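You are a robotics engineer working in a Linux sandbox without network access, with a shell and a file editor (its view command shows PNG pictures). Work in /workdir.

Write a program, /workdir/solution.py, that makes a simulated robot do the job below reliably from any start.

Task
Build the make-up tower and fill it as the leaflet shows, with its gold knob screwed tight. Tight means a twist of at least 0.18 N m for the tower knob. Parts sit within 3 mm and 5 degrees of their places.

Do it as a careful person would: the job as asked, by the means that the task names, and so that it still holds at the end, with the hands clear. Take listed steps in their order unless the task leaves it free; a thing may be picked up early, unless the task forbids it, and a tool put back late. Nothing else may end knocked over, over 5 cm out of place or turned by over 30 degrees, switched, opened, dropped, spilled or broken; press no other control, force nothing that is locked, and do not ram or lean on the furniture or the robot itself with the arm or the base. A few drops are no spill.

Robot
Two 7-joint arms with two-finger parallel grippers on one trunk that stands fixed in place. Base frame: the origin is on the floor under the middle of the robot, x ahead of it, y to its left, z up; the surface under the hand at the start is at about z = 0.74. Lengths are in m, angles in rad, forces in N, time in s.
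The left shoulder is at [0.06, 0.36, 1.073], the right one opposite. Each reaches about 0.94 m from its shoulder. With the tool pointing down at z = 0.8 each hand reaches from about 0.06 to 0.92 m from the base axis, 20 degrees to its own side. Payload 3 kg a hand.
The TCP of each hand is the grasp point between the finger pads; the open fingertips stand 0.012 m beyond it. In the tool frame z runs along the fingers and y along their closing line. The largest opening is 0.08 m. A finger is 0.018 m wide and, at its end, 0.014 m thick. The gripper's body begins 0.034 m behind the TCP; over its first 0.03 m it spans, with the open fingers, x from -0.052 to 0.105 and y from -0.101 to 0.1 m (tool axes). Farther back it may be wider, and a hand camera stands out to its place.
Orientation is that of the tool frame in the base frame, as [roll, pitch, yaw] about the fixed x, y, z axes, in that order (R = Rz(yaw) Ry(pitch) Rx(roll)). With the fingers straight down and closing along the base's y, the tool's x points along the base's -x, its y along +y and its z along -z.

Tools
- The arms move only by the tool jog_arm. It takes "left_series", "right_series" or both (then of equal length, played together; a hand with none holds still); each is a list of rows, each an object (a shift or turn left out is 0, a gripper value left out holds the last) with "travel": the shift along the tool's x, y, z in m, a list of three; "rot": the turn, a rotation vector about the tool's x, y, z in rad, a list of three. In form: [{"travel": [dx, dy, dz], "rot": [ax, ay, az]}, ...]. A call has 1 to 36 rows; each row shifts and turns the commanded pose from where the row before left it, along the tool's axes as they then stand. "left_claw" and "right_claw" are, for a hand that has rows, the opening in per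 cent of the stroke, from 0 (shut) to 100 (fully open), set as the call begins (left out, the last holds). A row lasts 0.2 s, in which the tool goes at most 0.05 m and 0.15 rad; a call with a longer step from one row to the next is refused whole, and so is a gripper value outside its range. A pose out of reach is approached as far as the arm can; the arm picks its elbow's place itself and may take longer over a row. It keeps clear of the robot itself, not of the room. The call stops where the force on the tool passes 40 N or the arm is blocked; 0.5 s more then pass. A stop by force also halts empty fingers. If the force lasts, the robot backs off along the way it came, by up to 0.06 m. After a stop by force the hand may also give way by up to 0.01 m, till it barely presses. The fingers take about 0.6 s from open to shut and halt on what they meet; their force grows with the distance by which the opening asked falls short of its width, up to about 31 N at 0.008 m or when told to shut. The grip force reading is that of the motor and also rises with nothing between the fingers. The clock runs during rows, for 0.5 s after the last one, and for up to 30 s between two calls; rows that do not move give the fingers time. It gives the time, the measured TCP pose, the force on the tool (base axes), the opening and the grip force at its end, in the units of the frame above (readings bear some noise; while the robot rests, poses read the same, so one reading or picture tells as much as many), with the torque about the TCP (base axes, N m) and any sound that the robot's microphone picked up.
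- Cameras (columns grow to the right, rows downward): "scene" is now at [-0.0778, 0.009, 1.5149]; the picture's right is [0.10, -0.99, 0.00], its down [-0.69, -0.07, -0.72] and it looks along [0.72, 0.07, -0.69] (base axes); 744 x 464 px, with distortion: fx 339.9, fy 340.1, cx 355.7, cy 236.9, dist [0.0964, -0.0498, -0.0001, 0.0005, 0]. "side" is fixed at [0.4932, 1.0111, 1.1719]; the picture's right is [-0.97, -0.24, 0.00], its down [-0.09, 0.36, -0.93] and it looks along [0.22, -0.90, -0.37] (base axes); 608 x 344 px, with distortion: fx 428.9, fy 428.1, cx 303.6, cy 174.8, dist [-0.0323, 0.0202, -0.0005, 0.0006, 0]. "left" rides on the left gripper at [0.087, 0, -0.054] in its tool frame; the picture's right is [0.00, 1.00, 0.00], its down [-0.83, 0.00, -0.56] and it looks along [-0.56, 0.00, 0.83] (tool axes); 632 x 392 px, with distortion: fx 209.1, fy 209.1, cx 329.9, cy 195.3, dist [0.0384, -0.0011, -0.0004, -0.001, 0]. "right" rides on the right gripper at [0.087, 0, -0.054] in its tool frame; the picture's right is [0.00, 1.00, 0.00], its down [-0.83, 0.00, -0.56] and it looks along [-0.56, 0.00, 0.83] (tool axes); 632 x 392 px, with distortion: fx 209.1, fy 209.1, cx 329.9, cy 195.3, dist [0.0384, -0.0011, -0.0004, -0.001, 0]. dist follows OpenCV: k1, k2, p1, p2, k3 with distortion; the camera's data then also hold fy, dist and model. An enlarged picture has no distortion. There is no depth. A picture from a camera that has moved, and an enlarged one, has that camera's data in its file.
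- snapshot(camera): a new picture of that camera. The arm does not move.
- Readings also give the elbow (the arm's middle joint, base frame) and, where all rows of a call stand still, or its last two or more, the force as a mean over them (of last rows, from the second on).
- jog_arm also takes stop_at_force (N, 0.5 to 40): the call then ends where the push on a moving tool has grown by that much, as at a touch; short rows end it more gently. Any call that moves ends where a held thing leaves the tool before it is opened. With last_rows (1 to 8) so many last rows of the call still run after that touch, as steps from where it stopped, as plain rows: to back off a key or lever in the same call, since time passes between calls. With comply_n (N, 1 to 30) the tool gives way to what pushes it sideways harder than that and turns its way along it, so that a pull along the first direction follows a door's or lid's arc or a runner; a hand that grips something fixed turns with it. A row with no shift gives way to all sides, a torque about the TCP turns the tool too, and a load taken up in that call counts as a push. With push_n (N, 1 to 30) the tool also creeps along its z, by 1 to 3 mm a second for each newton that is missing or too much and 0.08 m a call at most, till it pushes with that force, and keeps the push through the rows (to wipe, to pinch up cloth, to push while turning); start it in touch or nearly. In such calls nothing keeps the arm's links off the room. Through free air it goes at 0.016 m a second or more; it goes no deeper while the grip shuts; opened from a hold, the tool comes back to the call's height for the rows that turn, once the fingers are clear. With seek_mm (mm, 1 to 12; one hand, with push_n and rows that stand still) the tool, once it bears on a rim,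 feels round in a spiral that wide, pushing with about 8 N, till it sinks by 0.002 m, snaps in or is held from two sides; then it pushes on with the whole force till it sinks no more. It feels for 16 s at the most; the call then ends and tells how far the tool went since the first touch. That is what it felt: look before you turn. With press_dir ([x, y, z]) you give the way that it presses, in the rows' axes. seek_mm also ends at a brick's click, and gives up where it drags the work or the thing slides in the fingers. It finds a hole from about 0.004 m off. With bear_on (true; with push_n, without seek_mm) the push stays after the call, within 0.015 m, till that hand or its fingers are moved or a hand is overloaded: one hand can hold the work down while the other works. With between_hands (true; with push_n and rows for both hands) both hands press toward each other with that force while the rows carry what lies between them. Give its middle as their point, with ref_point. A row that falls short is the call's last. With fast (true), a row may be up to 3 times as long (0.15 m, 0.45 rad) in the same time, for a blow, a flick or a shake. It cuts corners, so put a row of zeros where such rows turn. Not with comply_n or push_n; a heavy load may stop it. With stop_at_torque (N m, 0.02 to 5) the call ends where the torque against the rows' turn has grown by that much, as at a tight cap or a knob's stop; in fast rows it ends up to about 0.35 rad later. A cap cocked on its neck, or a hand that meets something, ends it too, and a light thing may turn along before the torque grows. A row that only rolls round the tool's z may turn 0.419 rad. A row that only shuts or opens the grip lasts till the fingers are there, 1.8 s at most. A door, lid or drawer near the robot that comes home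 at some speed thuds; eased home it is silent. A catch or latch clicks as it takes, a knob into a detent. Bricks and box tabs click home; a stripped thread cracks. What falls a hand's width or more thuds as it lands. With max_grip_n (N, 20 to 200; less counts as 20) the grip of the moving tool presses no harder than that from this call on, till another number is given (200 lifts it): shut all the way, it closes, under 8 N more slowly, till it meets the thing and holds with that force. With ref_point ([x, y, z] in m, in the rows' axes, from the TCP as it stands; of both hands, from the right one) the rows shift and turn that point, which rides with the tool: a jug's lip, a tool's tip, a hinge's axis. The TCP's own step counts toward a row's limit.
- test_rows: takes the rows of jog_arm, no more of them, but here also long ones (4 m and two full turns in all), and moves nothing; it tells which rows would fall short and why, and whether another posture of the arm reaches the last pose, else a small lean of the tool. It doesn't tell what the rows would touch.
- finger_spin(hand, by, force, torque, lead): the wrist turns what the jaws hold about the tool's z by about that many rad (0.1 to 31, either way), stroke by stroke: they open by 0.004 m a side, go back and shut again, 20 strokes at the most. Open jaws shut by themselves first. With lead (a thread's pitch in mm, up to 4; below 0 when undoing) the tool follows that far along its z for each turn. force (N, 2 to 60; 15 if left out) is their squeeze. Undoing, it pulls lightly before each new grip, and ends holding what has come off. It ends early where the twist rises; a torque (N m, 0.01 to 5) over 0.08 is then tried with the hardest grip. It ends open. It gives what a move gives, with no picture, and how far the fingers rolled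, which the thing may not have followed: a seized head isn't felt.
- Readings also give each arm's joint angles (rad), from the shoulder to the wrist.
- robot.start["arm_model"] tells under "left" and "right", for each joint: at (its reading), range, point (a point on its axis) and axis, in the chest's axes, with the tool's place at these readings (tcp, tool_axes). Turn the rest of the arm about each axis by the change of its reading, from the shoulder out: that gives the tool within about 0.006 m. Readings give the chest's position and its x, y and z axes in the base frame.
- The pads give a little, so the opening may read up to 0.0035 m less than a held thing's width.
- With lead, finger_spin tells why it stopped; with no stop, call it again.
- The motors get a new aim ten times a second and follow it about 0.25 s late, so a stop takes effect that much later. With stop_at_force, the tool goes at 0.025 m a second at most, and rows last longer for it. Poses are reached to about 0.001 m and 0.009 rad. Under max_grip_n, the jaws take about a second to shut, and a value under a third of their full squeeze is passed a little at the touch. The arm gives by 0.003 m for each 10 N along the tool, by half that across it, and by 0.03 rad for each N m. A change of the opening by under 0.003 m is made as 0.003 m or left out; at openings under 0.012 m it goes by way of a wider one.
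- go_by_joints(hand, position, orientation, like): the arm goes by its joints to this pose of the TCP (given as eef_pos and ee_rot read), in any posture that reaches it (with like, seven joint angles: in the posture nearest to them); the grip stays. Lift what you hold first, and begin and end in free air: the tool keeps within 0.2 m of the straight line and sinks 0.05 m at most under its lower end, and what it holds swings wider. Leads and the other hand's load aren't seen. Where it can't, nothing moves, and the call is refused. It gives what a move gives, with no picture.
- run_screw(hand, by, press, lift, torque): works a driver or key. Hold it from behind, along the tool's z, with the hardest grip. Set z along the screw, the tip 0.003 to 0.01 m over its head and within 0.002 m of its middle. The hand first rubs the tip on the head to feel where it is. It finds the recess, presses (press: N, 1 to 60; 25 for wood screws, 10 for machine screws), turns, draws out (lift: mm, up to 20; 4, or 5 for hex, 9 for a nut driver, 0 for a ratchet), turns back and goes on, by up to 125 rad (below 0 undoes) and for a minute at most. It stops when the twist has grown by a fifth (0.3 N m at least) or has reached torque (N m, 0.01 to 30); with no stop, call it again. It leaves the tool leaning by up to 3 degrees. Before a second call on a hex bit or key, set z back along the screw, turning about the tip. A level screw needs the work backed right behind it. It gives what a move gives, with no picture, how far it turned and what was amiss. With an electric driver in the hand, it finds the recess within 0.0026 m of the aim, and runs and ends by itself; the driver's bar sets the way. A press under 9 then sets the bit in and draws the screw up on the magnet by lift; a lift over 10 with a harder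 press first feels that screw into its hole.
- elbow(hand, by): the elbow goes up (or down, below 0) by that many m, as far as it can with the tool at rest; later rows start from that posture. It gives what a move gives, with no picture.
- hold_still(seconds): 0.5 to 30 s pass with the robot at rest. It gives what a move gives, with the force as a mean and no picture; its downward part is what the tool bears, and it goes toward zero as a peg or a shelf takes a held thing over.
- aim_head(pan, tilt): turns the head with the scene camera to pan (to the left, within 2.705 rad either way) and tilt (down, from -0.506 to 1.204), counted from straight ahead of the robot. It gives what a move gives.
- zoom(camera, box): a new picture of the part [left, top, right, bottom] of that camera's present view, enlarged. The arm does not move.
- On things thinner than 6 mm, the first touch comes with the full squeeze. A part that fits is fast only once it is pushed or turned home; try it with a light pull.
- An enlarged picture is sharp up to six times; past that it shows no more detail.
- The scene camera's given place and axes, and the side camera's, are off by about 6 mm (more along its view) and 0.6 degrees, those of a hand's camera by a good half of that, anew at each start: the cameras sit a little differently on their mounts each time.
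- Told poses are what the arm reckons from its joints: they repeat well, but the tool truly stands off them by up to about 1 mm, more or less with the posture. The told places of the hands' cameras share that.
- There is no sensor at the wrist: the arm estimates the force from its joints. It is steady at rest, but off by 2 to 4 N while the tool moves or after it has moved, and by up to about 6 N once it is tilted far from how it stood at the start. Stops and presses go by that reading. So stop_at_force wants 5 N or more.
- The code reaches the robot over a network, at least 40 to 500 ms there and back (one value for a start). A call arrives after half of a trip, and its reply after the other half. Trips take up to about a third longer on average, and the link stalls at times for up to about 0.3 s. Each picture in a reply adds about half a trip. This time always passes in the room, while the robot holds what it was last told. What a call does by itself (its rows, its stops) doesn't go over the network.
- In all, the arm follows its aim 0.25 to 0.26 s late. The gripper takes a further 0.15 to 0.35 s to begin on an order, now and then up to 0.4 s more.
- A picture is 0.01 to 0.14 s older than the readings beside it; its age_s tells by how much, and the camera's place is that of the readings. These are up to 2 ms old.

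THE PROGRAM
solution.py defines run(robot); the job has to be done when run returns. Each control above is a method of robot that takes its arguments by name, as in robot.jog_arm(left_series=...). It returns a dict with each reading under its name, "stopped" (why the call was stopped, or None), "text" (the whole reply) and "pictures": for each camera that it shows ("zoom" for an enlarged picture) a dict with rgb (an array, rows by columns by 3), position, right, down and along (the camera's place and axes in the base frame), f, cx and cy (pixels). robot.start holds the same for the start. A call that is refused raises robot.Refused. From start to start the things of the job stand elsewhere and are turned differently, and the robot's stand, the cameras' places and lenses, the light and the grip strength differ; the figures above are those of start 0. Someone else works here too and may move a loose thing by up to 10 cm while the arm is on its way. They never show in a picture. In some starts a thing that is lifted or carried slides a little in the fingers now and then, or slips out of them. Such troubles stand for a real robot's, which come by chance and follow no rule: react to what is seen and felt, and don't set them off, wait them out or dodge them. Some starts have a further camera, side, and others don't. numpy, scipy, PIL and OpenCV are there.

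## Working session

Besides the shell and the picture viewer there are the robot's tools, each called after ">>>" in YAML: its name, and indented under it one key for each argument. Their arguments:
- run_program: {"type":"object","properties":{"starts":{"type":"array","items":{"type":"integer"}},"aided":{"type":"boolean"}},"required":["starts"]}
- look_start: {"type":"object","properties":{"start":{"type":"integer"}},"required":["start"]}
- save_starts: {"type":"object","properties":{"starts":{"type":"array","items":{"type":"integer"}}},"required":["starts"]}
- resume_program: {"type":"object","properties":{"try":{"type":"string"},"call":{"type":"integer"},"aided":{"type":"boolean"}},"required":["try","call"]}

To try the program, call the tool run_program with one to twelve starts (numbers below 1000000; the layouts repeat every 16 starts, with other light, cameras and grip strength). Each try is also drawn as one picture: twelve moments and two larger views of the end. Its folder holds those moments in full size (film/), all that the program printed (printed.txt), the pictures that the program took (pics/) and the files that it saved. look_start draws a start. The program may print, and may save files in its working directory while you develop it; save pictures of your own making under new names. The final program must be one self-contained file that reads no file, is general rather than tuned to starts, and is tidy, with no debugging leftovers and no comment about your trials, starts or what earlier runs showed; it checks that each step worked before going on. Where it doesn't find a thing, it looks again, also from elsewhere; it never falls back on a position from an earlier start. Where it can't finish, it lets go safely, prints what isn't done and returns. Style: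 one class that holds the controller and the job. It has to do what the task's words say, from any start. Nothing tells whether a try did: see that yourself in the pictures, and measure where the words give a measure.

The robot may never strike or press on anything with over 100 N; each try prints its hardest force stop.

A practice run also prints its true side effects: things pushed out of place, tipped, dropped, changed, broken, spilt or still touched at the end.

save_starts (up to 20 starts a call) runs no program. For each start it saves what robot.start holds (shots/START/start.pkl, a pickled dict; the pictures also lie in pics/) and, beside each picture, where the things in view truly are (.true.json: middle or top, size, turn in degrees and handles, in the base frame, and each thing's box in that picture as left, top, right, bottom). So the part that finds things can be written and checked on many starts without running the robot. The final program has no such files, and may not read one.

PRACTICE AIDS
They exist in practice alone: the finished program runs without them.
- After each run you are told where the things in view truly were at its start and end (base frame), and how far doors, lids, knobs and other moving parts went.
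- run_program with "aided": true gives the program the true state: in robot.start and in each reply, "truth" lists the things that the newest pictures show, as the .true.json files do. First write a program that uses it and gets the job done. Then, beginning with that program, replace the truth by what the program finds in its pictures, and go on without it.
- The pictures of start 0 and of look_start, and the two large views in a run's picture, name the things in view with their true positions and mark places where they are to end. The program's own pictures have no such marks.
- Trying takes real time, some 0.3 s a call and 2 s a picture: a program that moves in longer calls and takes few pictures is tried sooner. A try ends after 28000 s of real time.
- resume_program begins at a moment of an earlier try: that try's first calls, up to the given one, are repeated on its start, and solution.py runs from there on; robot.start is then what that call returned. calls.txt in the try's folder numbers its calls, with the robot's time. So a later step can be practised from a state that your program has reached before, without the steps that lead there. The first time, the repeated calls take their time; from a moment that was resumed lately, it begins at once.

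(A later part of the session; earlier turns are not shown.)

View /tmp/m.png

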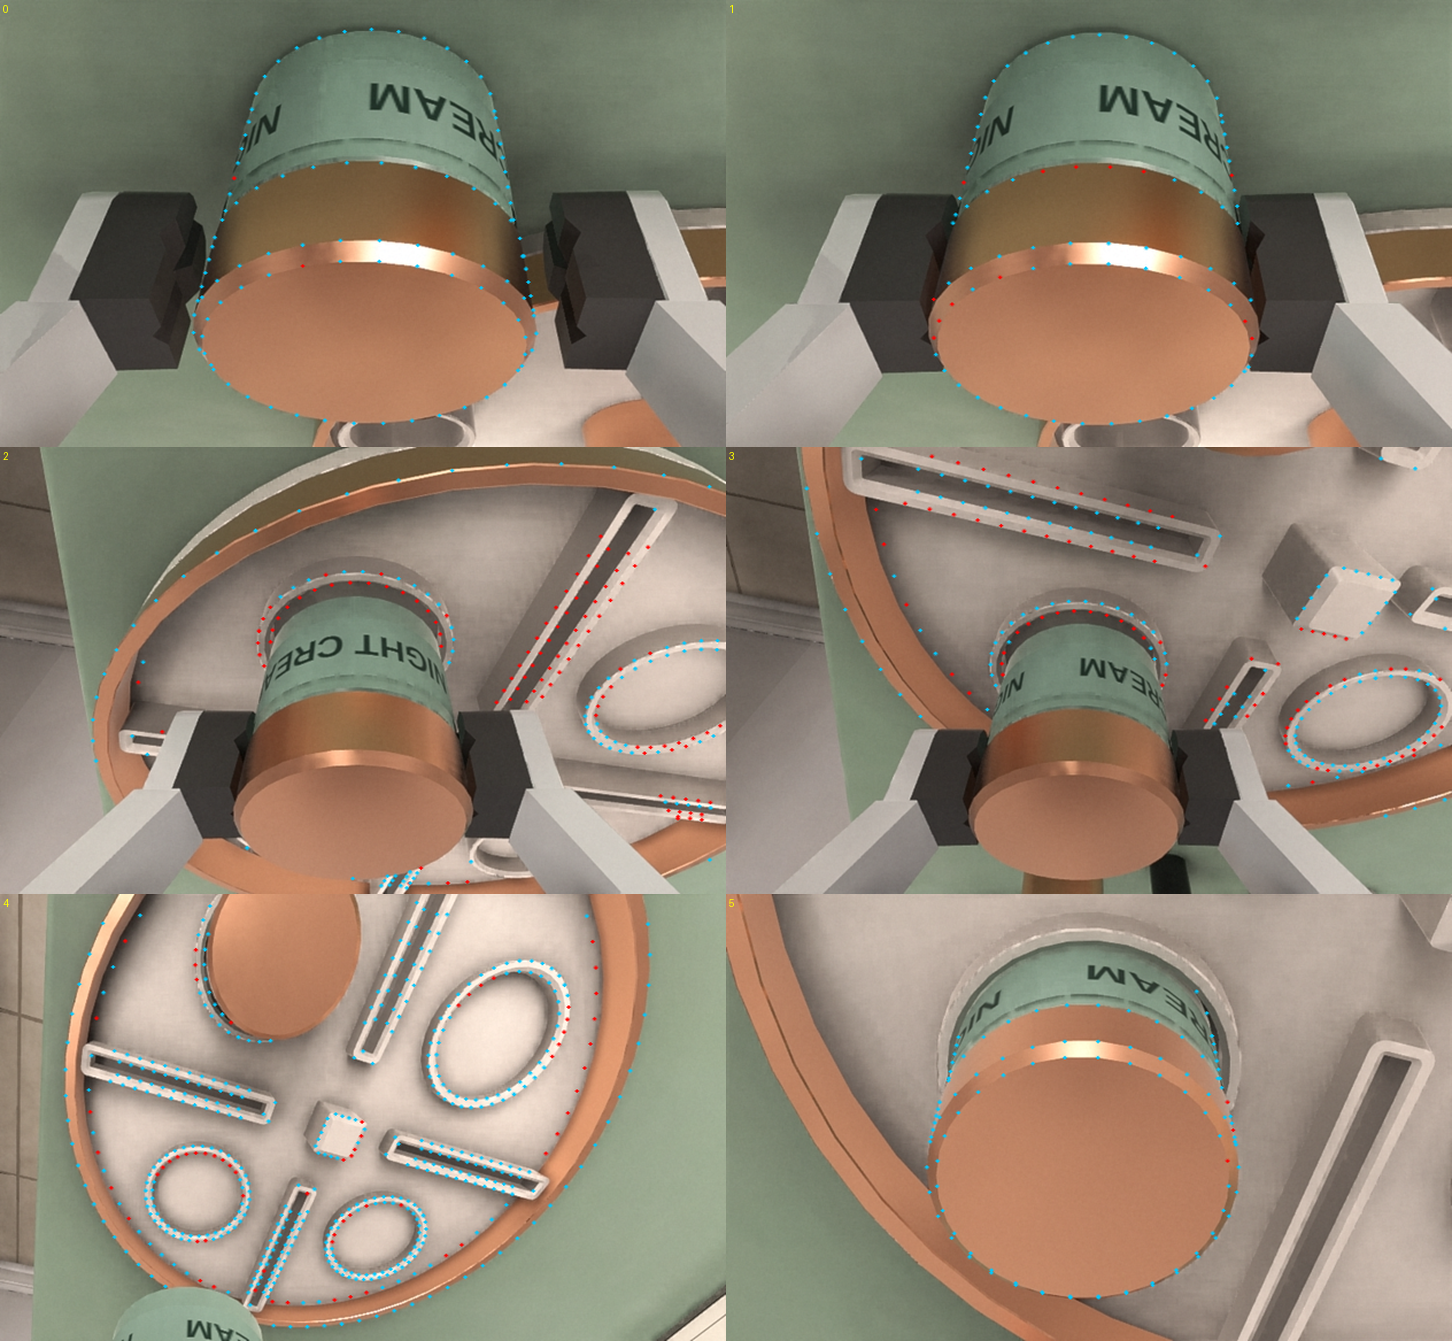

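```bash
cd /workdir; ls; ls runs | tail; wc -l src/* dev/*; cat build.py; cat src/a_shapes.py
```

```text
build.py
dev
mont.py
pics
runs
shots
solution.py
src
start0
008_start30
008_start31
009_start29
010_start4
010_start9
011_start20
011_start36
011_start4
012_start4
012_start9
    288 src/a_shapes.py
    398 src/b_vision.py
    252 src/c_room.py
    554 src/d_job.py
      1 dev/base_fit.pkl
      4 dev/data.py
     47 dev/devlog.py
     61 dev/e1.py
     20 dev/e2.py
     22 dev/e3.py
     21 dev/e4.py
     16 dev/e5.py
    103 dev/eng.py
     50 dev/explib.py
     11 dev/g0.py
     49 dev/g1.py
     40 dev/g2.py
     54 dev/g3.py
     27 dev/g4.py
     65 dev/lib.py
     69 dev/mounts.pkl
     14 dev/off.py
     21 dev/rl.py
      5 dev/sub.py
     15 dev/t1.py
      9 dev/t2.py
     15 dev/t3.py
     10 dev/t3b.py
     22 dev/t4.py
     21 dev/t5.py
     28 dev/t6.py
      6 dev/t7.py
     17 dev/t8.py
     18 dev/vm.py
      4 dev/world0.pkl
     10 dev/world1.pkl
      9 dev/world10.pkl
      4 dev/world11.pkl
      7 dev/world12.pkl
      3 dev/world13.pkl
      4 dev/world14.pkl
      9 dev/world15.pkl
     10 dev/world2.pkl
      6 dev/world3.pkl
     10 dev/world4.pkl
      5 dev/world5.pkl
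     13 dev/world6.pkl
     14 dev/world7.pkl
      9 dev/world8.pkl
      9 dev/world9.pkl
   2479 total
import sys,re
parts=[open(f'/workdir/src/{f}.py').read() for f in ('a_shapes','b_vision','c_room','d_job')]
s=''.join(parts)
if 'final' in sys.argv: s=''.join(l for l in s.splitlines(True) if not l.rstrip().endswith('#DEV'))
else:
    s+=open('/workdir/dev/devlog.py').read()
    for a in sys.argv[1:]: s+=(open(a).read() if a.endswith('.py') else a)+'\n'
compile(s,'solution.py','exec'); open('/workdir/solution.py','w').write(s); print(len(s.splitlines()),'lines')
"""Builds the make-up tower of the leaflet and fills it.

Every part has a model made of drums and slabs. The hand cameras find the parts by matching the
models' colours and then fit their edges; the same models tell where a hand has room. Lengths are
in mm throughout and are turned into metres only at the robot's controls.
"""
from itertools import product
from types import SimpleNamespace as Record

import cv2
import numpy as np
from scipy.spatial.transform import Rotation

QUARTER = np.pi / 2
TURN = 2 * np.pi
UP = np.array([0.0, 0.0, 1.0])
TABLE_Z = 740.0


# ------------------------------------------------------------------ poses (4 x 4 matrices)

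def pose_of(position=(0, 0, 0), rotation=None):
    pose = np.eye(4)
    pose[:3, 3] = position
    if rotation is not None:
        pose[:3, :3] = rotation
    return pose


def rotation_of(vector):
    return cv2.Rodrigues(np.asarray(vector, float))[0]


def vector_of(rotation):
    return Rotation.from_matrix(rotation).as_rotvec()


def about_z(angle):
    return rotation_of([0, 0, angle])


def shifted(pose, by):
    return pose_of(pose[:3, 3] + by, pose[:3, :3])


def inverse(pose):
    return pose_of(-pose[:3, 3] @ pose[:3, :3], pose[:3, :3].T)


def apply(pose, points):
    return points @ pose[:3, :3].T + pose[:3, 3]


def distance(pose, other):
    return np.linalg.norm(pose[:3, 3] - other[:3, 3])


def heading(pose):
    """The turn of a pose about the vertical, read from its y axis."""
    return np.arctan2(-pose[0, 1], pose[1, 1])


def lean(pose):
    """How far a part's own z axis is from the vertical."""
    return np.arccos(np.clip(pose[2, 2], -1, 1))


def wrap(angle, period=TURN):
    return (angle + period / 2) % period - period / 2


def polar(radius, angle):
    return np.stack([radius * np.cos(angle), radius * np.sin(angle)], -1)


def cell_centres(low, high, step):
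    count = max(1, int(round((high - low) / step)))
    return low + (high - low) * (np.arange(count) + 0.5) / count


def lattice(*axes):
    return np.stack(np.meshgrid(*axes, indexing='ij'), -1).reshape(-1, len(axes))


# ------------------------------------------------------------------ models of the parts

# Each paint's range in brightness, redness and yellowness, as logarithms relative to the table.
PAINTS = {
    'table': ((-0.60, 0.30), (-0.03, 0.03), (-0.03, 0.03)),
    'white': ((-0.60, 0.80), (0.11, 0.22), (-0.12, -0.03)),
    'copper': ((-0.65, 0.35), (0.25, 0.52), (0.05, 0.27)),
    'mint': ((-0.80, 0.10), (-0.16, -0.05), (-0.03, 0.04)),
    'brown': ((-1.00, -0.20), (0.30, 0.70), (0.06, 0.32)),
    'black': ((-2.50, -0.85), (0.00, 0.25), (-0.20, 0.10)),
    'gold': ((-0.90, 0.40), (0.15, 0.45), (0.30, 1.20)),
    'pink': ((-0.70, 0.45), (0.25, 0.68), (-0.20, -0.08)),
    'wood': ((-0.80, 0.30), (0.22, 0.38), (0.10, 0.30)),
}
PAINT_INDEX = {name: i for i, name in enumerate(PAINTS)}


def drum(radius, z0, z1, paint, at=(0, 0), hole=0.0, taper=None, outline=False):
    """An upright cylinder, tube or cone; with outline its two contour lines count as edges."""
    return Record(round=True, radius=radius, top_radius=radius if taper is None else taper, z0=z0, z1=z1,
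                  at=np.array(at, float), hole=hole, paint=paint, outline=outline)


def slab(xs, ys, zs, paint, turn=0.0):
    low, high = np.array([xs, ys, zs], float).T
    return Record(round=False, low=low, high=high, axes=about_z(turn), paint=paint, outline=False)


def circle(radius, z, at=(0, 0), sign=0):
    """Edge samples as rows of point, tangent and sign (1: brighter inside, -1: darker inside)."""
    count = int(np.clip(radius * 1.5, 28, 72))
    angles = cell_centres(0, TURN, TURN / count)
    one = np.ones((count, 1))
    return np.hstack([polar(radius, angles) + at, z * one, polar(1, angles + QUARTER), 0 * one, sign * one])


def line(start, end, turn=0.0, sign=0, count=5):
    start, end = about_z(turn) @ start, about_z(turn) @ end
    points = start + (end - start) * np.linspace(0.15, 0.85, count)[:, None]
    tangent = (end - start) / np.linalg.norm(end - start)
    return np.hstack([points, np.tile([*tangent, sign], (count, 1))])


def rectangle(x0, x1, half, z, turn=0.0, sign=0, counts=(5, 5)):
    corners = [(x0, -half, z), (x1, -half, z), (x1, half, z), (x0, half, z)]
    return np.vstack([line(corners[i], corners[(i + 1) % 4], turn, sign, counts[i % 2]) for i in range(4)])


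def peg_edges(z0, z1):
    uprights = [line((7.75, 7.75, z0), (7.75, 7.75, z1), k * QUARTER) for k in range(4)]
    return [rectangle(-8, 8, 8, z0), rectangle(-8, 8, 8, z1), *uprights]


def rounded_corner(side, y):
    a = np.linspace(0.2, 1.37, 5)
    return np.c_[side * (23.2 + 11.8 * np.cos(a)), 0 * a + y, 33.6 + 11.8 * np.sin(a),
                 -side * np.sin(a), 0 * a, np.cos(a), 0 * a]


def surface(solid, step):
    """Samples of a solid's outside as rows of point, normal and area."""
    faces = []
    if solid.round:
        around = cell_centres(0, TURN, min(step / solid.radius, TURN / 12))
        angle, z = lattice(around, cell_centres(solid.z0, solid.z1, step)).T
        slope = (solid.top_radius - solid.radius) / (solid.z1 - solid.z0)
        radius, slant = solid.radius + slope * (z - solid.z0), np.hypot(1, slope)
        area = TURN * radius * slant * (solid.z1 - solid.z0) / len(z)
        faces.append(np.c_[polar(radius, angle) + solid.at, z, polar(1 / slant, angle), 0 * z - slope / slant, area])
        for outer, level, facing in ((solid.top_radius, solid.z1, 1), (solid.radius, solid.z0, -1)):
            radii = cell_centres(solid.hole, outer, step)
            for radius in radii:
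                angle = cell_centres(0, TURN, min(step / radius, TURN / 6))
                area = TURN * radius * (outer - solid.hole) / len(radii) / len(angle)
                faces.append(np.c_[polar(radius, angle) + solid.at, np.tile([level, 0, 0, facing, area], (len(angle), 1))])
        return np.vstack(faces)
    size = solid.high - solid.low
    for axis in range(3):
        for level, facing in ((solid.low[axis], -1), (solid.high[axis], 1)):
            points = lattice(*[[level] if k == axis else cell_centres(solid.low[k], solid.high[k], step) for k in range(3)])
            rest = [*(facing * solid.axes[:, axis]), size.prod() / size[axis] / len(points)]
            faces.append(np.c_[points @ solid.axes.T, np.tile(rest, (len(points), 1))])
    return np.vstack(faces)


def corners(solid):
    """Points whose convex hull is the solid."""
    if not solid.round:
        return lattice(*zip(solid.low, solid.high)) @ solid.axes.T
    angles = cell_centres(0, TURN, TURN / 24)
    return np.vstack([np.c_[polar(radius, angles) + solid.at, np.full(24, z)]
                      for radius, z in ((solid.radius, solid.z0), (solid.top_radius, solid.z1))])


def blocked(solids, points, eye, skin=0.15):
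    """Which of the points the solids hide from the eye; all are in the solids' own frame."""
    rays = eye - points
    rays[np.abs(rays) < 1e-9] = 1e-9
    hidden = np.zeros(len(points), bool)
    for solid in solids:
        if solid.round:
            ends = (np.array([[solid.z0 + skin], [solid.z1 - skin]]) - points[:, 2]) / rays[:, 2]
            first, last = np.maximum(ends.min(0), 0), np.minimum(ends.max(0), 1)
            slope = (solid.top_radius - solid.radius) / (solid.z1 - solid.z0)
            wall, widening = solid.radius - skin + slope * (points[:, 2] - solid.z0), slope * rays[:, 2]
            offset = points[:, :2] - solid.at
            a, b, c = (rays[:, :2] ** 2).sum(1), (offset * rays[:, :2]).sum(1), (offset ** 2).sum(1)
            nearest = np.clip((wall * widening - b) / (a - widening ** 2 + 1e-12), first, last)
            along = np.array([first, last, nearest])
            squared = (a * along + 2 * b) * along + c
            hit = (last > first) & (squared < (wall + widening * along) ** 2).any(0)
            hidden |= hit & (squared.max(0) > (solid.hole + skin) ** 2) if solid.hole else hit
        else:
            bounds = np.array([[solid.low + skin], [solid.high - skin]])
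            ends = (bounds - points @ solid.axes) / (rays @ solid.axes + 1e-12)
            hidden |= np.maximum(ends.min(0).max(1), 0) < np.minimum(ends.max(0).min(1), 1)
    return hidden


def model(solids, edges, period=0.0, step=5.0):
    """A part's model. period is the turn after which it looks the same again (0: any turn)."""
    skin = [np.c_[rows, np.full(len(rows), PAINT_INDEX[solid.paint])]
            for solid in solids for rows in [surface(solid, step)]]
    hull = np.vstack([corners(solid) for solid in solids])
    return Record(solids=solids, edges=np.vstack(edges), skin=np.vstack(skin), hull=hull, period=period,
                  paints=sorted({PAINT_INDEX[solid.paint] for solid in solids}),
                  radius=np.linalg.norm(hull[:, :2], axis=1).max(), height=hull[:, 2].max(),
                  centre=UP * np.average(np.vstack(skin)[:, 2], weights=np.vstack(skin)[:, 6]))


AXES = [k * QUARTER for k in range(4)]
RINGS = [polar(66.0, angle + QUARTER / 2) for angle in AXES]
CUPS = [polar(34.6, angle) for angle in AXES]
RACK_PLACES = [np.array([0, y, 8]) for y in (-52.5, -17.5, 17.5, 52.5)]

MODELS = {
    'base': model(
        [drum(109.8, 0, 12, 'white'), drum(109.8, 11, 26, 'copper', hole=104), slab((-8, 8), (-8, 8), (12, 32.3), 'white'),
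         *[drum(24.7, 12, 18.3, 'white', at, hole=21.6) for at in RINGS],
         *[slab((27.3, 104), (-5.6, 5.6), (12, 21.3), 'white', turn) for turn in AXES]],
        [circle(109.8, 26), circle(104, 12, sign=1), rectangle(-8, 8, 8, 32.3, sign=1),
         *[circle(radius, 18.3, at, sign) for at in RINGS for radius, sign in ((24.7, 1), (21.6, -1))],
         *[rectangle(27.3, 105, 5.6, 21.3, turn, 1, (12, 2)) for turn in AXES],
         *[rectangle(30.25, 101.6, 2.4, 21.3, turn, -1, (12, 1)) for turn in AXES]],
        QUARTER, 18),
    'pot': model(
        [drum(21, 0, 28, 'mint', outline=True), drum(21.5, 28, 38.5, 'copper', outline=True),
         drum(21.5, 38.5, 40, 'copper', taper=20)],
        [circle(21, 1.5), circle(21.5, 28), circle(21.5, 38.5), circle(20, 40)], step=7),
    'divider': model(
        [slab((-35, 35), (-1.95, 1.95), (0, 35), 'pink'), slab((-27, 27), (-1.95, 1.95), (35, 45.4), 'pink')],
        [rows for y in (-1.95, 1.95) for rows in (
            line((-30, y, 45.4), (30, y, 45.4), count=12), line((-40, y, 0), (40, y, 0), count=12),
            line((-35, y, -4), (-35, y, 39), count=9), line((35, y, -4), (35, y, 39), count=9),
            rounded_corner(-1, y), rounded_corner(1, y))] + [line((x, -1.5, 0), (x, 1.5, 0)) for x in (-35, 35)],
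        np.pi, 8),
    'rack': model(
        [slab((-45, 45), (-70, 70), (0, 8), 'wood'),
         *[slab((-39.5, 39.5), (y - 5.8, y + 5.8), (8, 17.5), 'wood') for _, y, _ in RACK_PLACES]],
        [rectangle(-44.9, 44.9, 69.9, 7.9, counts=(12, 18))], np.pi, 14),
    'column': model(
        [drum(16, 0, 70, 'copper', outline=True), slab((-7.9, 7.9), (-7.9, 7.9), (70, 86.5), 'white')],
        [circle(16, 0.3), circle(16, 70), *peg_edges(70, 86.5)], QUARTER, 7),
    'large tier': model(
        [drum(87.9, 0, 6, 'white'), drum(87.7, 5, 15.3, 'copper', hole=83.4), drum(16, 6, 62, 'copper', outline=True),
         slab((-7.9, 7.9), (-7.9, 7.9), (62, 89.5), 'white'), drum(4, 89.5, 102.5, 'white', outline=True),
         *[drum(16.7, 6, 15.2, 'white', at, hole=14.7) for at in RINGS]],
        [circle(87.7, 15.3), circle(83.4, 6, sign=1), circle(87.9, 0.2), circle(16, 6), circle(16, 62), *peg_edges(62, 89.5),
         *[circle(radius, z, at, sign) for at in RINGS for radius, z, sign in ((16.7, 15.2, 1), (14, 14.2, -1))]],
        QUARTER, 14),
    'bottle': model(
        [drum(13.5, 0, 11, 'brown', outline=True), drum(13.5, 11, 28, 'white', outline=True), drum(13.5, 28, 32, 'brown'),
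         drum(13.5, 32, 38, 'brown', taper=8), drum(8, 38, 52, 'white', outline=True), drum(8, 52, 54, 'white', taper=6)],
        [circle(13.5, 1), circle(13.5, 11), circle(13.5, 28), circle(13.5, 32), circle(8, 38), circle(8, 52), circle(6, 54)]),
    'small tier': model(
        [drum(49, 0, 5, 'white'), drum(15, 5, 30, 'copper', outline=True),
         *[drum(13, 5, 15.6, 'copper', at, hole=10.5) for at in CUPS]],
        [circle(49, 5, sign=1), circle(15, 5), circle(15, 30), rectangle(-8.35, 8.35, 8.35, 30, sign=-1),
         *[circle(radius, z, at) for at in CUPS for radius, z in ((13, 15.6), (13, 5), (10.5, 5), (10.5, 14.9))]],
        QUARTER, 8),
    'knob': model(
        [drum(15, 0, 17, 'gold', outline=True), drum(15, 17, 21.5, 'gold', taper=11.2)],
        [circle(15, 0.3), circle(11.2, 21.5)]),
    'lipstick': model(
        [drum(9.8, 0, 25, 'black', outline=True), drum(10, 25, 28.7, 'gold'), drum(10, 28.7, 66, 'black', outline=True),
         drum(10, 66, 68, 'black', taper=8)],
        [circle(9.8, 0.5), circle(10, 25), circle(10, 28.7), circle(10, 66), circle(8, 68)]),
}


def loaded_rack(places):
    """The model of the rack with dividers in these of its places."""
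    rack, divider = MODELS['rack'], MODELS['divider']
    plates = [slab(*zip(solid.low + place, solid.high + place), solid.paint) for place in places for solid in divider.solids]
    edges = [divider.edges + [*place, 0, 0, 0, 0] for place in places]
    return model([*rack.solids, *plates], [rack.edges, *edges], np.pi if len(places) == len(RACK_PLACES) else TURN, 14)


def hand_solids(gap):
    """What of a hand its own camera sees, in the tool frame."""
    half = gap / 2
    fingers = [slab((-width, width), sorted((side * (half + inner), side * (half + outer))), zs, 'black')
               for side in (-1, 1) for width, inner, outer, zs in ((9.5, -0.3, 15, (-9, 10.5)), (11.5, 1, 28, (-40, -5)))]
    return [*fingers, slab((-34, 34), (-104, 104), (-100, -33), 'white')]
```

```bash
cd /workdir; cat src/b_vision.py
```

```text
# ------------------------------------------------------------------ pictures

def make_view(picture, hand):
    """A picture of a hand's camera, with the tool's pose and opening at that moment."""
    return Record(hand=hand, tool=hand.tool, gap=hand.gap, paints=None,
                  image=cv2.GaussianBlur(picture['rgb'].astype(np.float32), (0, 0), 0.8),
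                  focal=picture['f'], centre=np.array([picture['cx'], picture['cy']]) - 0.5)


def camera_of(view):
    return view.tool @ view.hand.mount


def project(view, points):
    """Pixels and depths of points; those behind the camera land far outside the picture."""
    seen = apply(inverse(camera_of(view)), points)
    depth = np.maximum(seen[..., 2], 1e-3)
    return seen[..., :2] / depth[..., None] * view.focal + view.centre, depth


def inside(view, pixels, border=0):
    rows, columns = view.image.shape[:2]
    return ((pixels >= border) & (pixels <= [columns - 1 - border, rows - 1 - border])).all(-1)


def lookup(view, table, pixels, layers=Ellipsis):
    """The entries of a per-pixel table at the pixels, which are kept within the picture."""
    rows, columns = view.image.shape[:2]
    index = np.clip(pixels + 0.5, 0, [columns - 1, rows - 1]).astype(int)
    return table[index[..., 1], index[..., 0], layers]


def paints_of(view):
    """For each pixel and paint: 1 where the colour is that paint's, down to -1 where it is not."""
    if view.paints is None:
        red, green, blue = np.moveaxis(np.log((view.image + 6) / (view.hand.table_colour + 6)), -1, 0)
        features = (red + green + blue) / 3, red - green, green - blue
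        layers = []
        for ranges in PAINTS.values():
            miss = sum((np.clip(value, *span) - value) ** 2 / scale ** 2
                       for value, span, scale in zip(features, ranges, (0.2, 0.05, 0.05)))
            layers.append(2 * np.exp(-miss) - 1)
        view.paints = np.stack(layers, -1).astype(np.float32)
    return view.paints


def silhouette(view, bodies, grow=0.0):
    """A mask of the pixels that the bodies (solids with a pose) cover, grown by so many mm."""
    mask = np.zeros(view.image.shape[:2], np.uint8)
    for solids, pose in bodies:
        for solid in solids:
            pixels, depth = project(view, apply(pose, corners(solid)))
            if depth.min() > 5:
                hull = cv2.convexHull(np.round(pixels).astype(np.int32))
                cv2.fillConvexPoly(mask, hull, 1)
                cv2.polylines(mask, [hull], True, 1, 1 + int(2 * grow * view.focal / depth.mean()))
    return mask.astype(bool)


def own_hand(view):
    return hand_solids(view.gap), view.tool


def body_of(thing):
    return thing.model.solids, thing.pose


def unhidden(view, points, bodies):
    """Which points none of the bodies hides from the view."""
    seen, eye = np.ones(len(points), bool), camera_of(view)[:3, 3]
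    for solids, pose in bodies:
        back = inverse(pose)
        seen[seen] = ~blocked(solids, apply(back, points[seen]), apply(back, eye))
    return seen


def visible(view, points, bodies):
    """Which points lie in the picture and are hidden neither by the bodies nor by the hand."""
    seen = inside(view, project(view, points)[0], 4)
    seen[seen] = unhidden(view, points[seen], [own_hand(view), *bodies])
    return seen


def in_front(view, shape, pose, others):
    """The bodies of those other things that may hide some of a part from this view."""
    eye = camera_of(view)[:3, 3]

    def cone(model_, pose_):
        ray = apply(pose_, UP * model_.height / 2) - eye
        length = np.linalg.norm(ray)
        return ray / length, np.arcsin(min(1, np.hypot(model_.radius, model_.height / 2) / length))

    ray, spread = cone(shape, pose)
    cones = [cone(other.model, other.pose) for other in others]
    return [body_of(other) for other, (other_ray, other_spread) in zip(others, cones)
            if np.arccos(np.clip(ray @ other_ray, -1, 1)) < spread + other_spread]


# ------------------------------------------------------------------ fitting a model's edges

def edge_samples(view, shape, pose, others):
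    """The points, tangents and signs of a part's edges that the view shows."""
    eye = apply(inverse(pose), camera_of(view)[:3, 3])
    rows = [shape.edges]
    for solid in shape.solids:
        if solid.outline:
            toward = eye[:2] - solid.at
            spread = np.arccos(min(1, solid.radius / max(np.hypot(*toward), 1e-6)))
            for side in (-spread, spread):
                x, y = solid.at + polar(solid.radius, np.arctan2(toward[1], toward[0]) + side)
                rows.append(line((x, y, solid.z0), (x, y, solid.z1), count=3 + int((solid.z1 - solid.z0) / 5)))
    rows = np.vstack(rows)
    points = apply(pose, rows[:, :3])
    seen = visible(view, points, [(shape.solids, pose), *in_front(view, shape, pose, others)])
    return points[seen], rows[seen, 3:6] @ pose[:3, :3].T, rows[seen, 6]


def edges_in_picture(view, points, tangents):
    """The pixels of edge samples, their normals in the picture and the pixels to a millimetre there."""
    pixels, depth = project(view, points)
    along = project(view, points + 0.1 * tangents)[0] - pixels
    normals = along[:, ::-1] * [1, -1] / (np.linalg.norm(along, axis=1, keepdims=True) + 1e-9)
    return pixels, normals, view.focal / np.median(depth)


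def edge_slopes(view, pixels, normals, signs, reach):
    """The picture's slope along each sample's normal, in half pixels out to reach on both sides."""
    steps = np.arange(-round(reach) - 1.5, round(reach) + 1.51, 0.5)
    across = normals[:, None] * steps[None, :, None]
    profile = 0
    for aside in (-1.5, 0, 1.5):
        at = ((pixels + aside * normals[:, ::-1] * [-1, 1])[:, None] + across).astype(np.float32)
        profile = profile + cv2.remap(view.image, at, None, cv2.INTER_CUBIC, borderMode=cv2.BORDER_REPLICATE) / 3
    change = profile[:, 2:] - profile[:, :-2]
    return steps[1:-1], np.linalg.norm(change, axis=2) * (change.sum(2) * signs[:, None] >= 0)


def common_shift(view, pixels, normals, signs, reach):
    """The shift in the picture, up to reach pixels, that lays most of the samples onto edges."""
    steps, slope = edge_slopes(view, pixels, normals, signs, reach)
    spacing = max(1.0, reach / 12)
    merit = cv2.blur(np.sqrt(np.minimum(slope, 40)).astype(np.float32), (1 + 2 * int(spacing), 1))
    axis = np.arange(-int(reach / spacing), int(reach / spacing) + 1) * spacing
    shifts = lattice(axis, axis)
    shifts = shifts[np.linalg.norm(shifts, axis=1) <= reach]
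    index = np.round(2 * (shifts @ normals.T - steps[0])).astype(int)
    return shifts[merit[np.arange(len(pixels)), index].sum(1).argmax()]


def nearest_edges(view, pixels, normals, signs, reach):
    """For each sample, the offset along its normal to the likeliest edge, and that edge's contrast."""
    steps, slope = edge_slopes(view, pixels, normals, signs, reach)
    before, middle, after, steps = slope[:, :-2], slope[:, 1:-1], slope[:, 2:], steps[1:-1]
    peaks = (middle >= after) & (middle > before) & (middle > 3)
    merit = peaks * np.sqrt(middle) * np.exp(-0.5 * (steps / (0.6 * reach)) ** 2)
    best = np.arange(len(pixels)), merit.argmax(1)
    bend = np.minimum(before[best] - 2 * middle[best] + after[best], -1e-6)
    return steps[best[1]] + 0.25 * np.clip((before[best] - after[best]) / bend, -1, 1), middle[best] * peaks[best]


def edge_equations(view, points, tangents, signs, reach):
    """Matches edge samples within reach (mm). Gives how each match's offset (pixels) changes with a
    shift of its point, the offsets, their weights and whether each sample lies on an edge."""
    pixels, normals, scale = edges_in_picture(view, points, tangents)
    shift = common_shift(view, pixels, normals, signs, min(reach * scale, 90)) if reach > 2 else np.zeros(2)
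    play = np.clip(min(reach, 2) * scale, 2, 20)
    own, contrast = nearest_edges(view, pixels + shift, normals, signs, play)
    offsets = own + normals @ shift
    in_camera = np.c_[normals * view.focal, -((pixels - view.centre) * normals).sum(1)] / project(view, points)[1][:, None]
    weights = 4 * np.minimum(contrast / 15, 1) / (1 + (own / (0.3 * play)) ** 2)
    on_edge = (contrast > 0) & (np.abs(offsets) < max(1.0, 0.35 * scale))
    return in_camera @ camera_of(view)[:3, :3].T, offsets, weights, on_edge


def twist_rows(gradients, points, pose):
    """How the offsets change with a shift and a turn of the points, in the axes of the pose."""
    return np.hstack([gradients @ pose[:3, :3], np.cross(points - pose[:3, 3], gradients) @ pose[:3, :3]])


def twisted(pose, twist):
    return pose @ pose_of(twist[:3], rotation_of(twist[3:]))


def fit_edges(shape, pose, views, others, freedom, reaches=(3, 2, 1.2, 0.7, 0.5), frame=None):
    """Moves a model onto the edges in the views. freedom is the expected spread of the shift and the
    turn in the axes of frame (the base's, at the part). Gives the pose, the share of the visible
    edge samples that lie on edges, and their number."""
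    frame = pose_of(pose[:3, 3]) if frame is None else frame
    relative, twist = inverse(frame) @ pose, np.zeros(6)
    stiffness = 1 / (np.array(freedom, float) + 1e-6) ** 2
    on_edge = []
    for reach in reaches:
        matrix, vector, on_edge = np.diag(stiffness), -stiffness * twist, []
        for view in views:
            points, tangents, signs = edge_samples(view, shape, pose, others)
            if len(points) > 3:
                gradients, offsets, weights, hits = edge_equations(view, points, tangents, signs, reach)
                rows = twist_rows(gradients, points, twisted(frame, twist))
                matrix, vector = matrix + rows.T @ (rows * weights[:, None]), vector + rows.T @ (weights * offsets)
                on_edge += list(hits)
        twist = twist + np.linalg.solve(matrix, vector)
        pose = twisted(frame, twist) @ relative
    return Record(pose=pose, support=np.mean(on_edge) if on_edge else 0.0, count=len(on_edge))


def finger_edges(view):
    """The outline of the two dark pads, but for their gripping sides."""
    rows = []
    for side in (-1, 1):
        inner, outer = side * (view.gap / 2 + 1), side * (view.gap / 2 + 9.5)
        rows += [line((8.8, inner, 9.4), (8.8, outer - side, 9.4), sign=side, count=8),
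                 line((8.8, outer, 9.4), (8.8, outer, -5.7), sign=side, count=12),
                 line((-8.8, outer - 2 * side, -5.55), (-8.8, inner, -5.55), sign=side, count=6)]
    rows = np.vstack(rows)
    return apply(view.tool, rows[:, :3]), rows[:, 3:6] @ view.tool[:3, :3].T, rows[:, 6]


def fit_mount(hand, finger_views, views, shape, pose, others, reaches):
    """Finds how a hand's camera sits on its mount, from the pads and from one part seen from several
    sides; the arm's own small error is left free for each side. Sets hand.mount and gives the
    part's pose and the least share of edge samples that lie on edges in a view."""
    spread = [5, 5, 5, 0.008, 0.008, 0.008, 10, 10, 2, 0.001, 0.001, 0.1] + [0.25] * 3 * len(views)
    stiffness, state = 1 / np.array(spread) ** 2, np.zeros(len(spread))
    error = inverse(hand.told_mount) @ hand.mount
    state[:6] = *error[:3, 3], *vector_of(error[:3, :3])
    for reach in reaches:
        matrix, vector, support = np.diag(stiffness), -stiffness * state, []
        for i, view in enumerate([*views, *finger_views]):
            own = slice(12 + 3 * i, 15 + 3 * i)
            part = shifted(twisted(pose, state[6:12]), state[own]) if i < len(views) else None
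            points, tangents, signs = finger_edges(view) if part is None else edge_samples(view, shape, part, others)
            if len(points) < 4:
                continue
            gradients, offsets, weights, hits = edge_equations(view, points, tangents, signs, reach)
            rows = np.zeros((len(points), len(state)))
            rows[:, :6] = -twist_rows(gradients, points, camera_of(view))
            if part is not None:
                rows[:, 6:12], rows[:, own] = twist_rows(gradients, points, part), gradients
            matrix, vector = matrix + rows.T @ (rows * weights[:, None]), vector + rows.T @ (weights * offsets)
            support.append(hits.mean())
        state = state + np.linalg.solve(matrix, vector)
        hand.mount = twisted(hand.told_mount, state[:6])
    return Record(pose=twisted(pose, state[6:12]), support=min(support))


def rough_mount(hand, finger_views):
    """Shifts hand.mount so that it lays the pads' outlines best onto the views."""
    samples = [finger_edges(view) for view in finger_views]

    def merit(shift):
        hand.mount, total = hand.told_mount @ pose_of(shift), 0
        for view, (points, tangents, signs) in zip(finger_views, samples):
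            pixels, normals, scale = edges_in_picture(view, points, tangents)
            total += np.sqrt(edge_slopes(view, pixels, normals, signs, scale)[1].max(1)).sum()
        return total

    sideways, along = np.arange(-10, 10.1, 2), np.arange(-18, 18.1, 3)
    hand.mount = hand.told_mount @ pose_of(max(lattice(sideways, sideways, along), key=merit))


# ------------------------------------------------------------------ finding parts by their colours

def table_colour(views):
    """The colour that most of the work area has in these views."""
    spots = lattice(np.arange(560, 950, 10.0), np.arange(-500, 500, 10.0), [TABLE_Z])
    colours = np.vstack([lookup(view, view.image, project(view, spots[visible(view, spots, [])])[0]) for view in views])
    tints = np.diff(np.log(colours + 6), axis=1)
    common = np.median(tints, axis=0)
    for width in (0.08, 0.05, 0.03):
        alike = np.linalg.norm(tints - common, axis=1) < width
        common = tints[alike].mean(0)
    return colours[alike].mean(0)


def skin_samples(view, shape, pose, others=()):
    """The visible points of a part's surface, their paints and the area that each shows to the view."""
    points, normals = apply(pose, shape.skin[:, :3]), shape.skin[:, 3:6] @ pose[:3, :3].T
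    rays = camera_of(view)[:3, 3] - points
    areas = shape.skin[:, 6] * (normals * rays).sum(1) / np.linalg.norm(rays, axis=1)
    seen = areas > 0.2 * shape.skin[:, 6]
    bodies = [(shape.solids, pose), *in_front(view, shape, pose, others)]
    seen[seen] = unhidden(view, (points + 0.3 * normals)[seen], bodies)
    return points[seen], shape.skin[seen, 7].astype(int), areas[seen]


def explained(view, things):
    """The pixels that the hand covers or that show one of the things in its own colours."""
    mask = silhouette(view, [own_hand(view)], 1)
    for thing in things:
        covered = silhouette(view, [body_of(thing)], 1.5)
        colours = paints_of(view)[covered]
        foreign = np.delete(colours, [PAINT_INDEX['table'], *thing.model.paints], axis=1).max(1)
        mask[covered] |= foreign < np.maximum(0.3, colours[:, thing.model.paints].max(1) + 0.3)
    return mask


def colour_scores(shape, pose, shifts, views, masks):
    """How well a part's colours, and those of the table round it, match at each shift of the pose.
    Masked pixels tell nothing either way."""
    middle = shifts.mean(0)
    pose, shifts = shifted(pose, middle), shifts - middle
    outward = np.c_[polar(1, cell_centres(0, TURN, TURN / 20)), np.zeros(20)]
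    hull = apply(pose, shape.hull)
    halo = hull[(hull @ outward.T).argmax(0)] + 7 * outward
    halo[:, 2] = TABLE_Z
    total, evidence = np.zeros(len(shifts)), np.full(len(shifts), 0.3)
    for view, mask in zip(views, masks):
        points, paints, areas = skin_samples(view, shape, pose)
        if not len(points):
            continue
        weights = areas / np.sqrt(np.bincount(paints, areas)[paints])
        weights /= weights.sum()
        ring = halo[unhidden(view, halo, [(shape.solids, pose)]) & (hull[:, 2].min() < TABLE_Z + 3)]
        points, paints = np.vstack([points, ring]), np.r_[paints, np.full(len(ring), PAINT_INDEX['table'])]
        weights = np.r_[weights, np.full(len(ring), 0.02)]
        pixels = project(view, points + shifts[:, None])[0]
        telling = weights / weights.sum() * (inside(view, pixels) & ~lookup(view, mask, pixels))
        total += (telling * lookup(view, paints_of(view), pixels, paints)).sum(1)
        evidence += telling.sum(1)
    return total / evidence


def likely_places(shape, stances, area, views, masks):
    """Poses where a part may be, the likeliest first. stances are its poses at the origin."""
    step = 8.0 if shape.radius > 60 else 4.0
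    spots = lattice(*[np.arange(low, high, step) for low, high in area], [0.0])
    found = []
    for stance in stances:
        votes, centre = np.zeros(len(spots)), apply(stance, shape.centre)
        for view, mask in zip(views, masks):
            pixels = project(view, spots + centre)[0]
            votes += lookup(view, paints_of(view), pixels)[:, shape.paints].max(1) * (inside(view, pixels) & ~lookup(view, mask, pixels))
        seeds = spots[votes > 0.3]
        blocks = np.unique(seeds // 100, axis=0, return_inverse=True)[1].ravel()
        for block in np.unique(blocks):
            shifts = seeds[blocks == block]
            scores = colour_scores(shape, stance, shifts, views, masks)
            found += [(score, shifted(stance, shift)) for score, shift in zip(scores, shifts) if score > 0.1]
    best = []
    for score, pose in sorted(found, key=lambda entry: -entry[0]):
        if len(best) < 12 and all(np.linalg.norm(apply(pose, shape.centre) - apply(other, shape.centre)) > 16 for _, other in best):
            best.append((score, pose))
    return best


ON_TABLE = (6, 6, 0.2, 0.001, 0.001, 0.15)


def fit_turned(shape, pose, turns, views, others, reaches):
    """The best of the fits that begin at these turns of a standing part."""
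    fits = [fit_edges(shape, pose @ pose_of(rotation=about_z(turn)), views, others, ON_TABLE, reaches) for turn in turns]
    return max(fits, key=lambda fit: fit.support)


def fit_any_turn(shape, pose, views, others):
    """Fits a part whose turn about the vertical is known roughly or not at all."""
    span, step = {0: 0, QUARTER: QUARTER}.get(shape.period, 0.4), min(0.3, 12 / shape.radius)
    pose = fit_turned(shape, pose, cell_centres(-span / 2, span / 2, step), views, others, (8, 2, 1.2)).pose
    if shape.period:
        pose = fit_turned(shape, pose, np.linspace(-step, step, 7) / 2, views, others, (2, 1.2)).pose
    return fit_edges(shape, pose, views, others, ON_TABLE)


def colour_score(shape, pose, views, masks):
    return colour_scores(shape, pose, np.zeros((1, 3)), views, masks)[0]


# ------------------------------------------------------------------ the table as a map

MAP_AREA = ((450, 1150), (-800, 850))
MAP_STEP = 5.0
MAP_SHAPE = tuple(int((high - low) / MAP_STEP) for low, high in MAP_AREA)
MAP_CELLS = lattice(*[cell_centres(low, high, MAP_STEP) for low, high in MAP_AREA], [TABLE_Z])


def strange_cells(view, things):
    """For each cell of the map: whether the view shows bare table there, and whether it shows
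    something that is none of the things."""
    pixels = project(view, MAP_CELLS)[0]
    telling = inside(view, pixels, 2) & ~lookup(view, explained(view, things), pixels)
    bare = lookup(view, paints_of(view), pixels, PAINT_INDEX['table']) > -0.5
    return (telling & bare).reshape(MAP_SHAPE), (telling & ~bare).reshape(MAP_SHAPE)


def opened(cells, size):
    return cv2.morphologyEx(cells.astype(np.uint8), cv2.MORPH_OPEN, np.ones((size, size), np.uint8)).astype(bool)


def map_table(views, things):
    """Gives the cells that are table, and those of them on which something foreign stands."""
    bare, strange = np.any([strange_cells(view, things) for view in views], axis=0)
    _, labels, stats, _ = cv2.connectedComponentsWithStats(opened(bare, 3).astype(np.uint8))
    largest = labels == 1 + stats[1:, cv2.CC_STAT_AREA].argmax()
    top = np.zeros(MAP_SHAPE, np.uint8)
    cv2.fillConvexPoly(top, cv2.convexHull(cv2.findNonZero(largest.astype(np.uint8))), 1)
    return top.astype(bool), opened(top.astype(bool) & strange & ~bare, 4)
```

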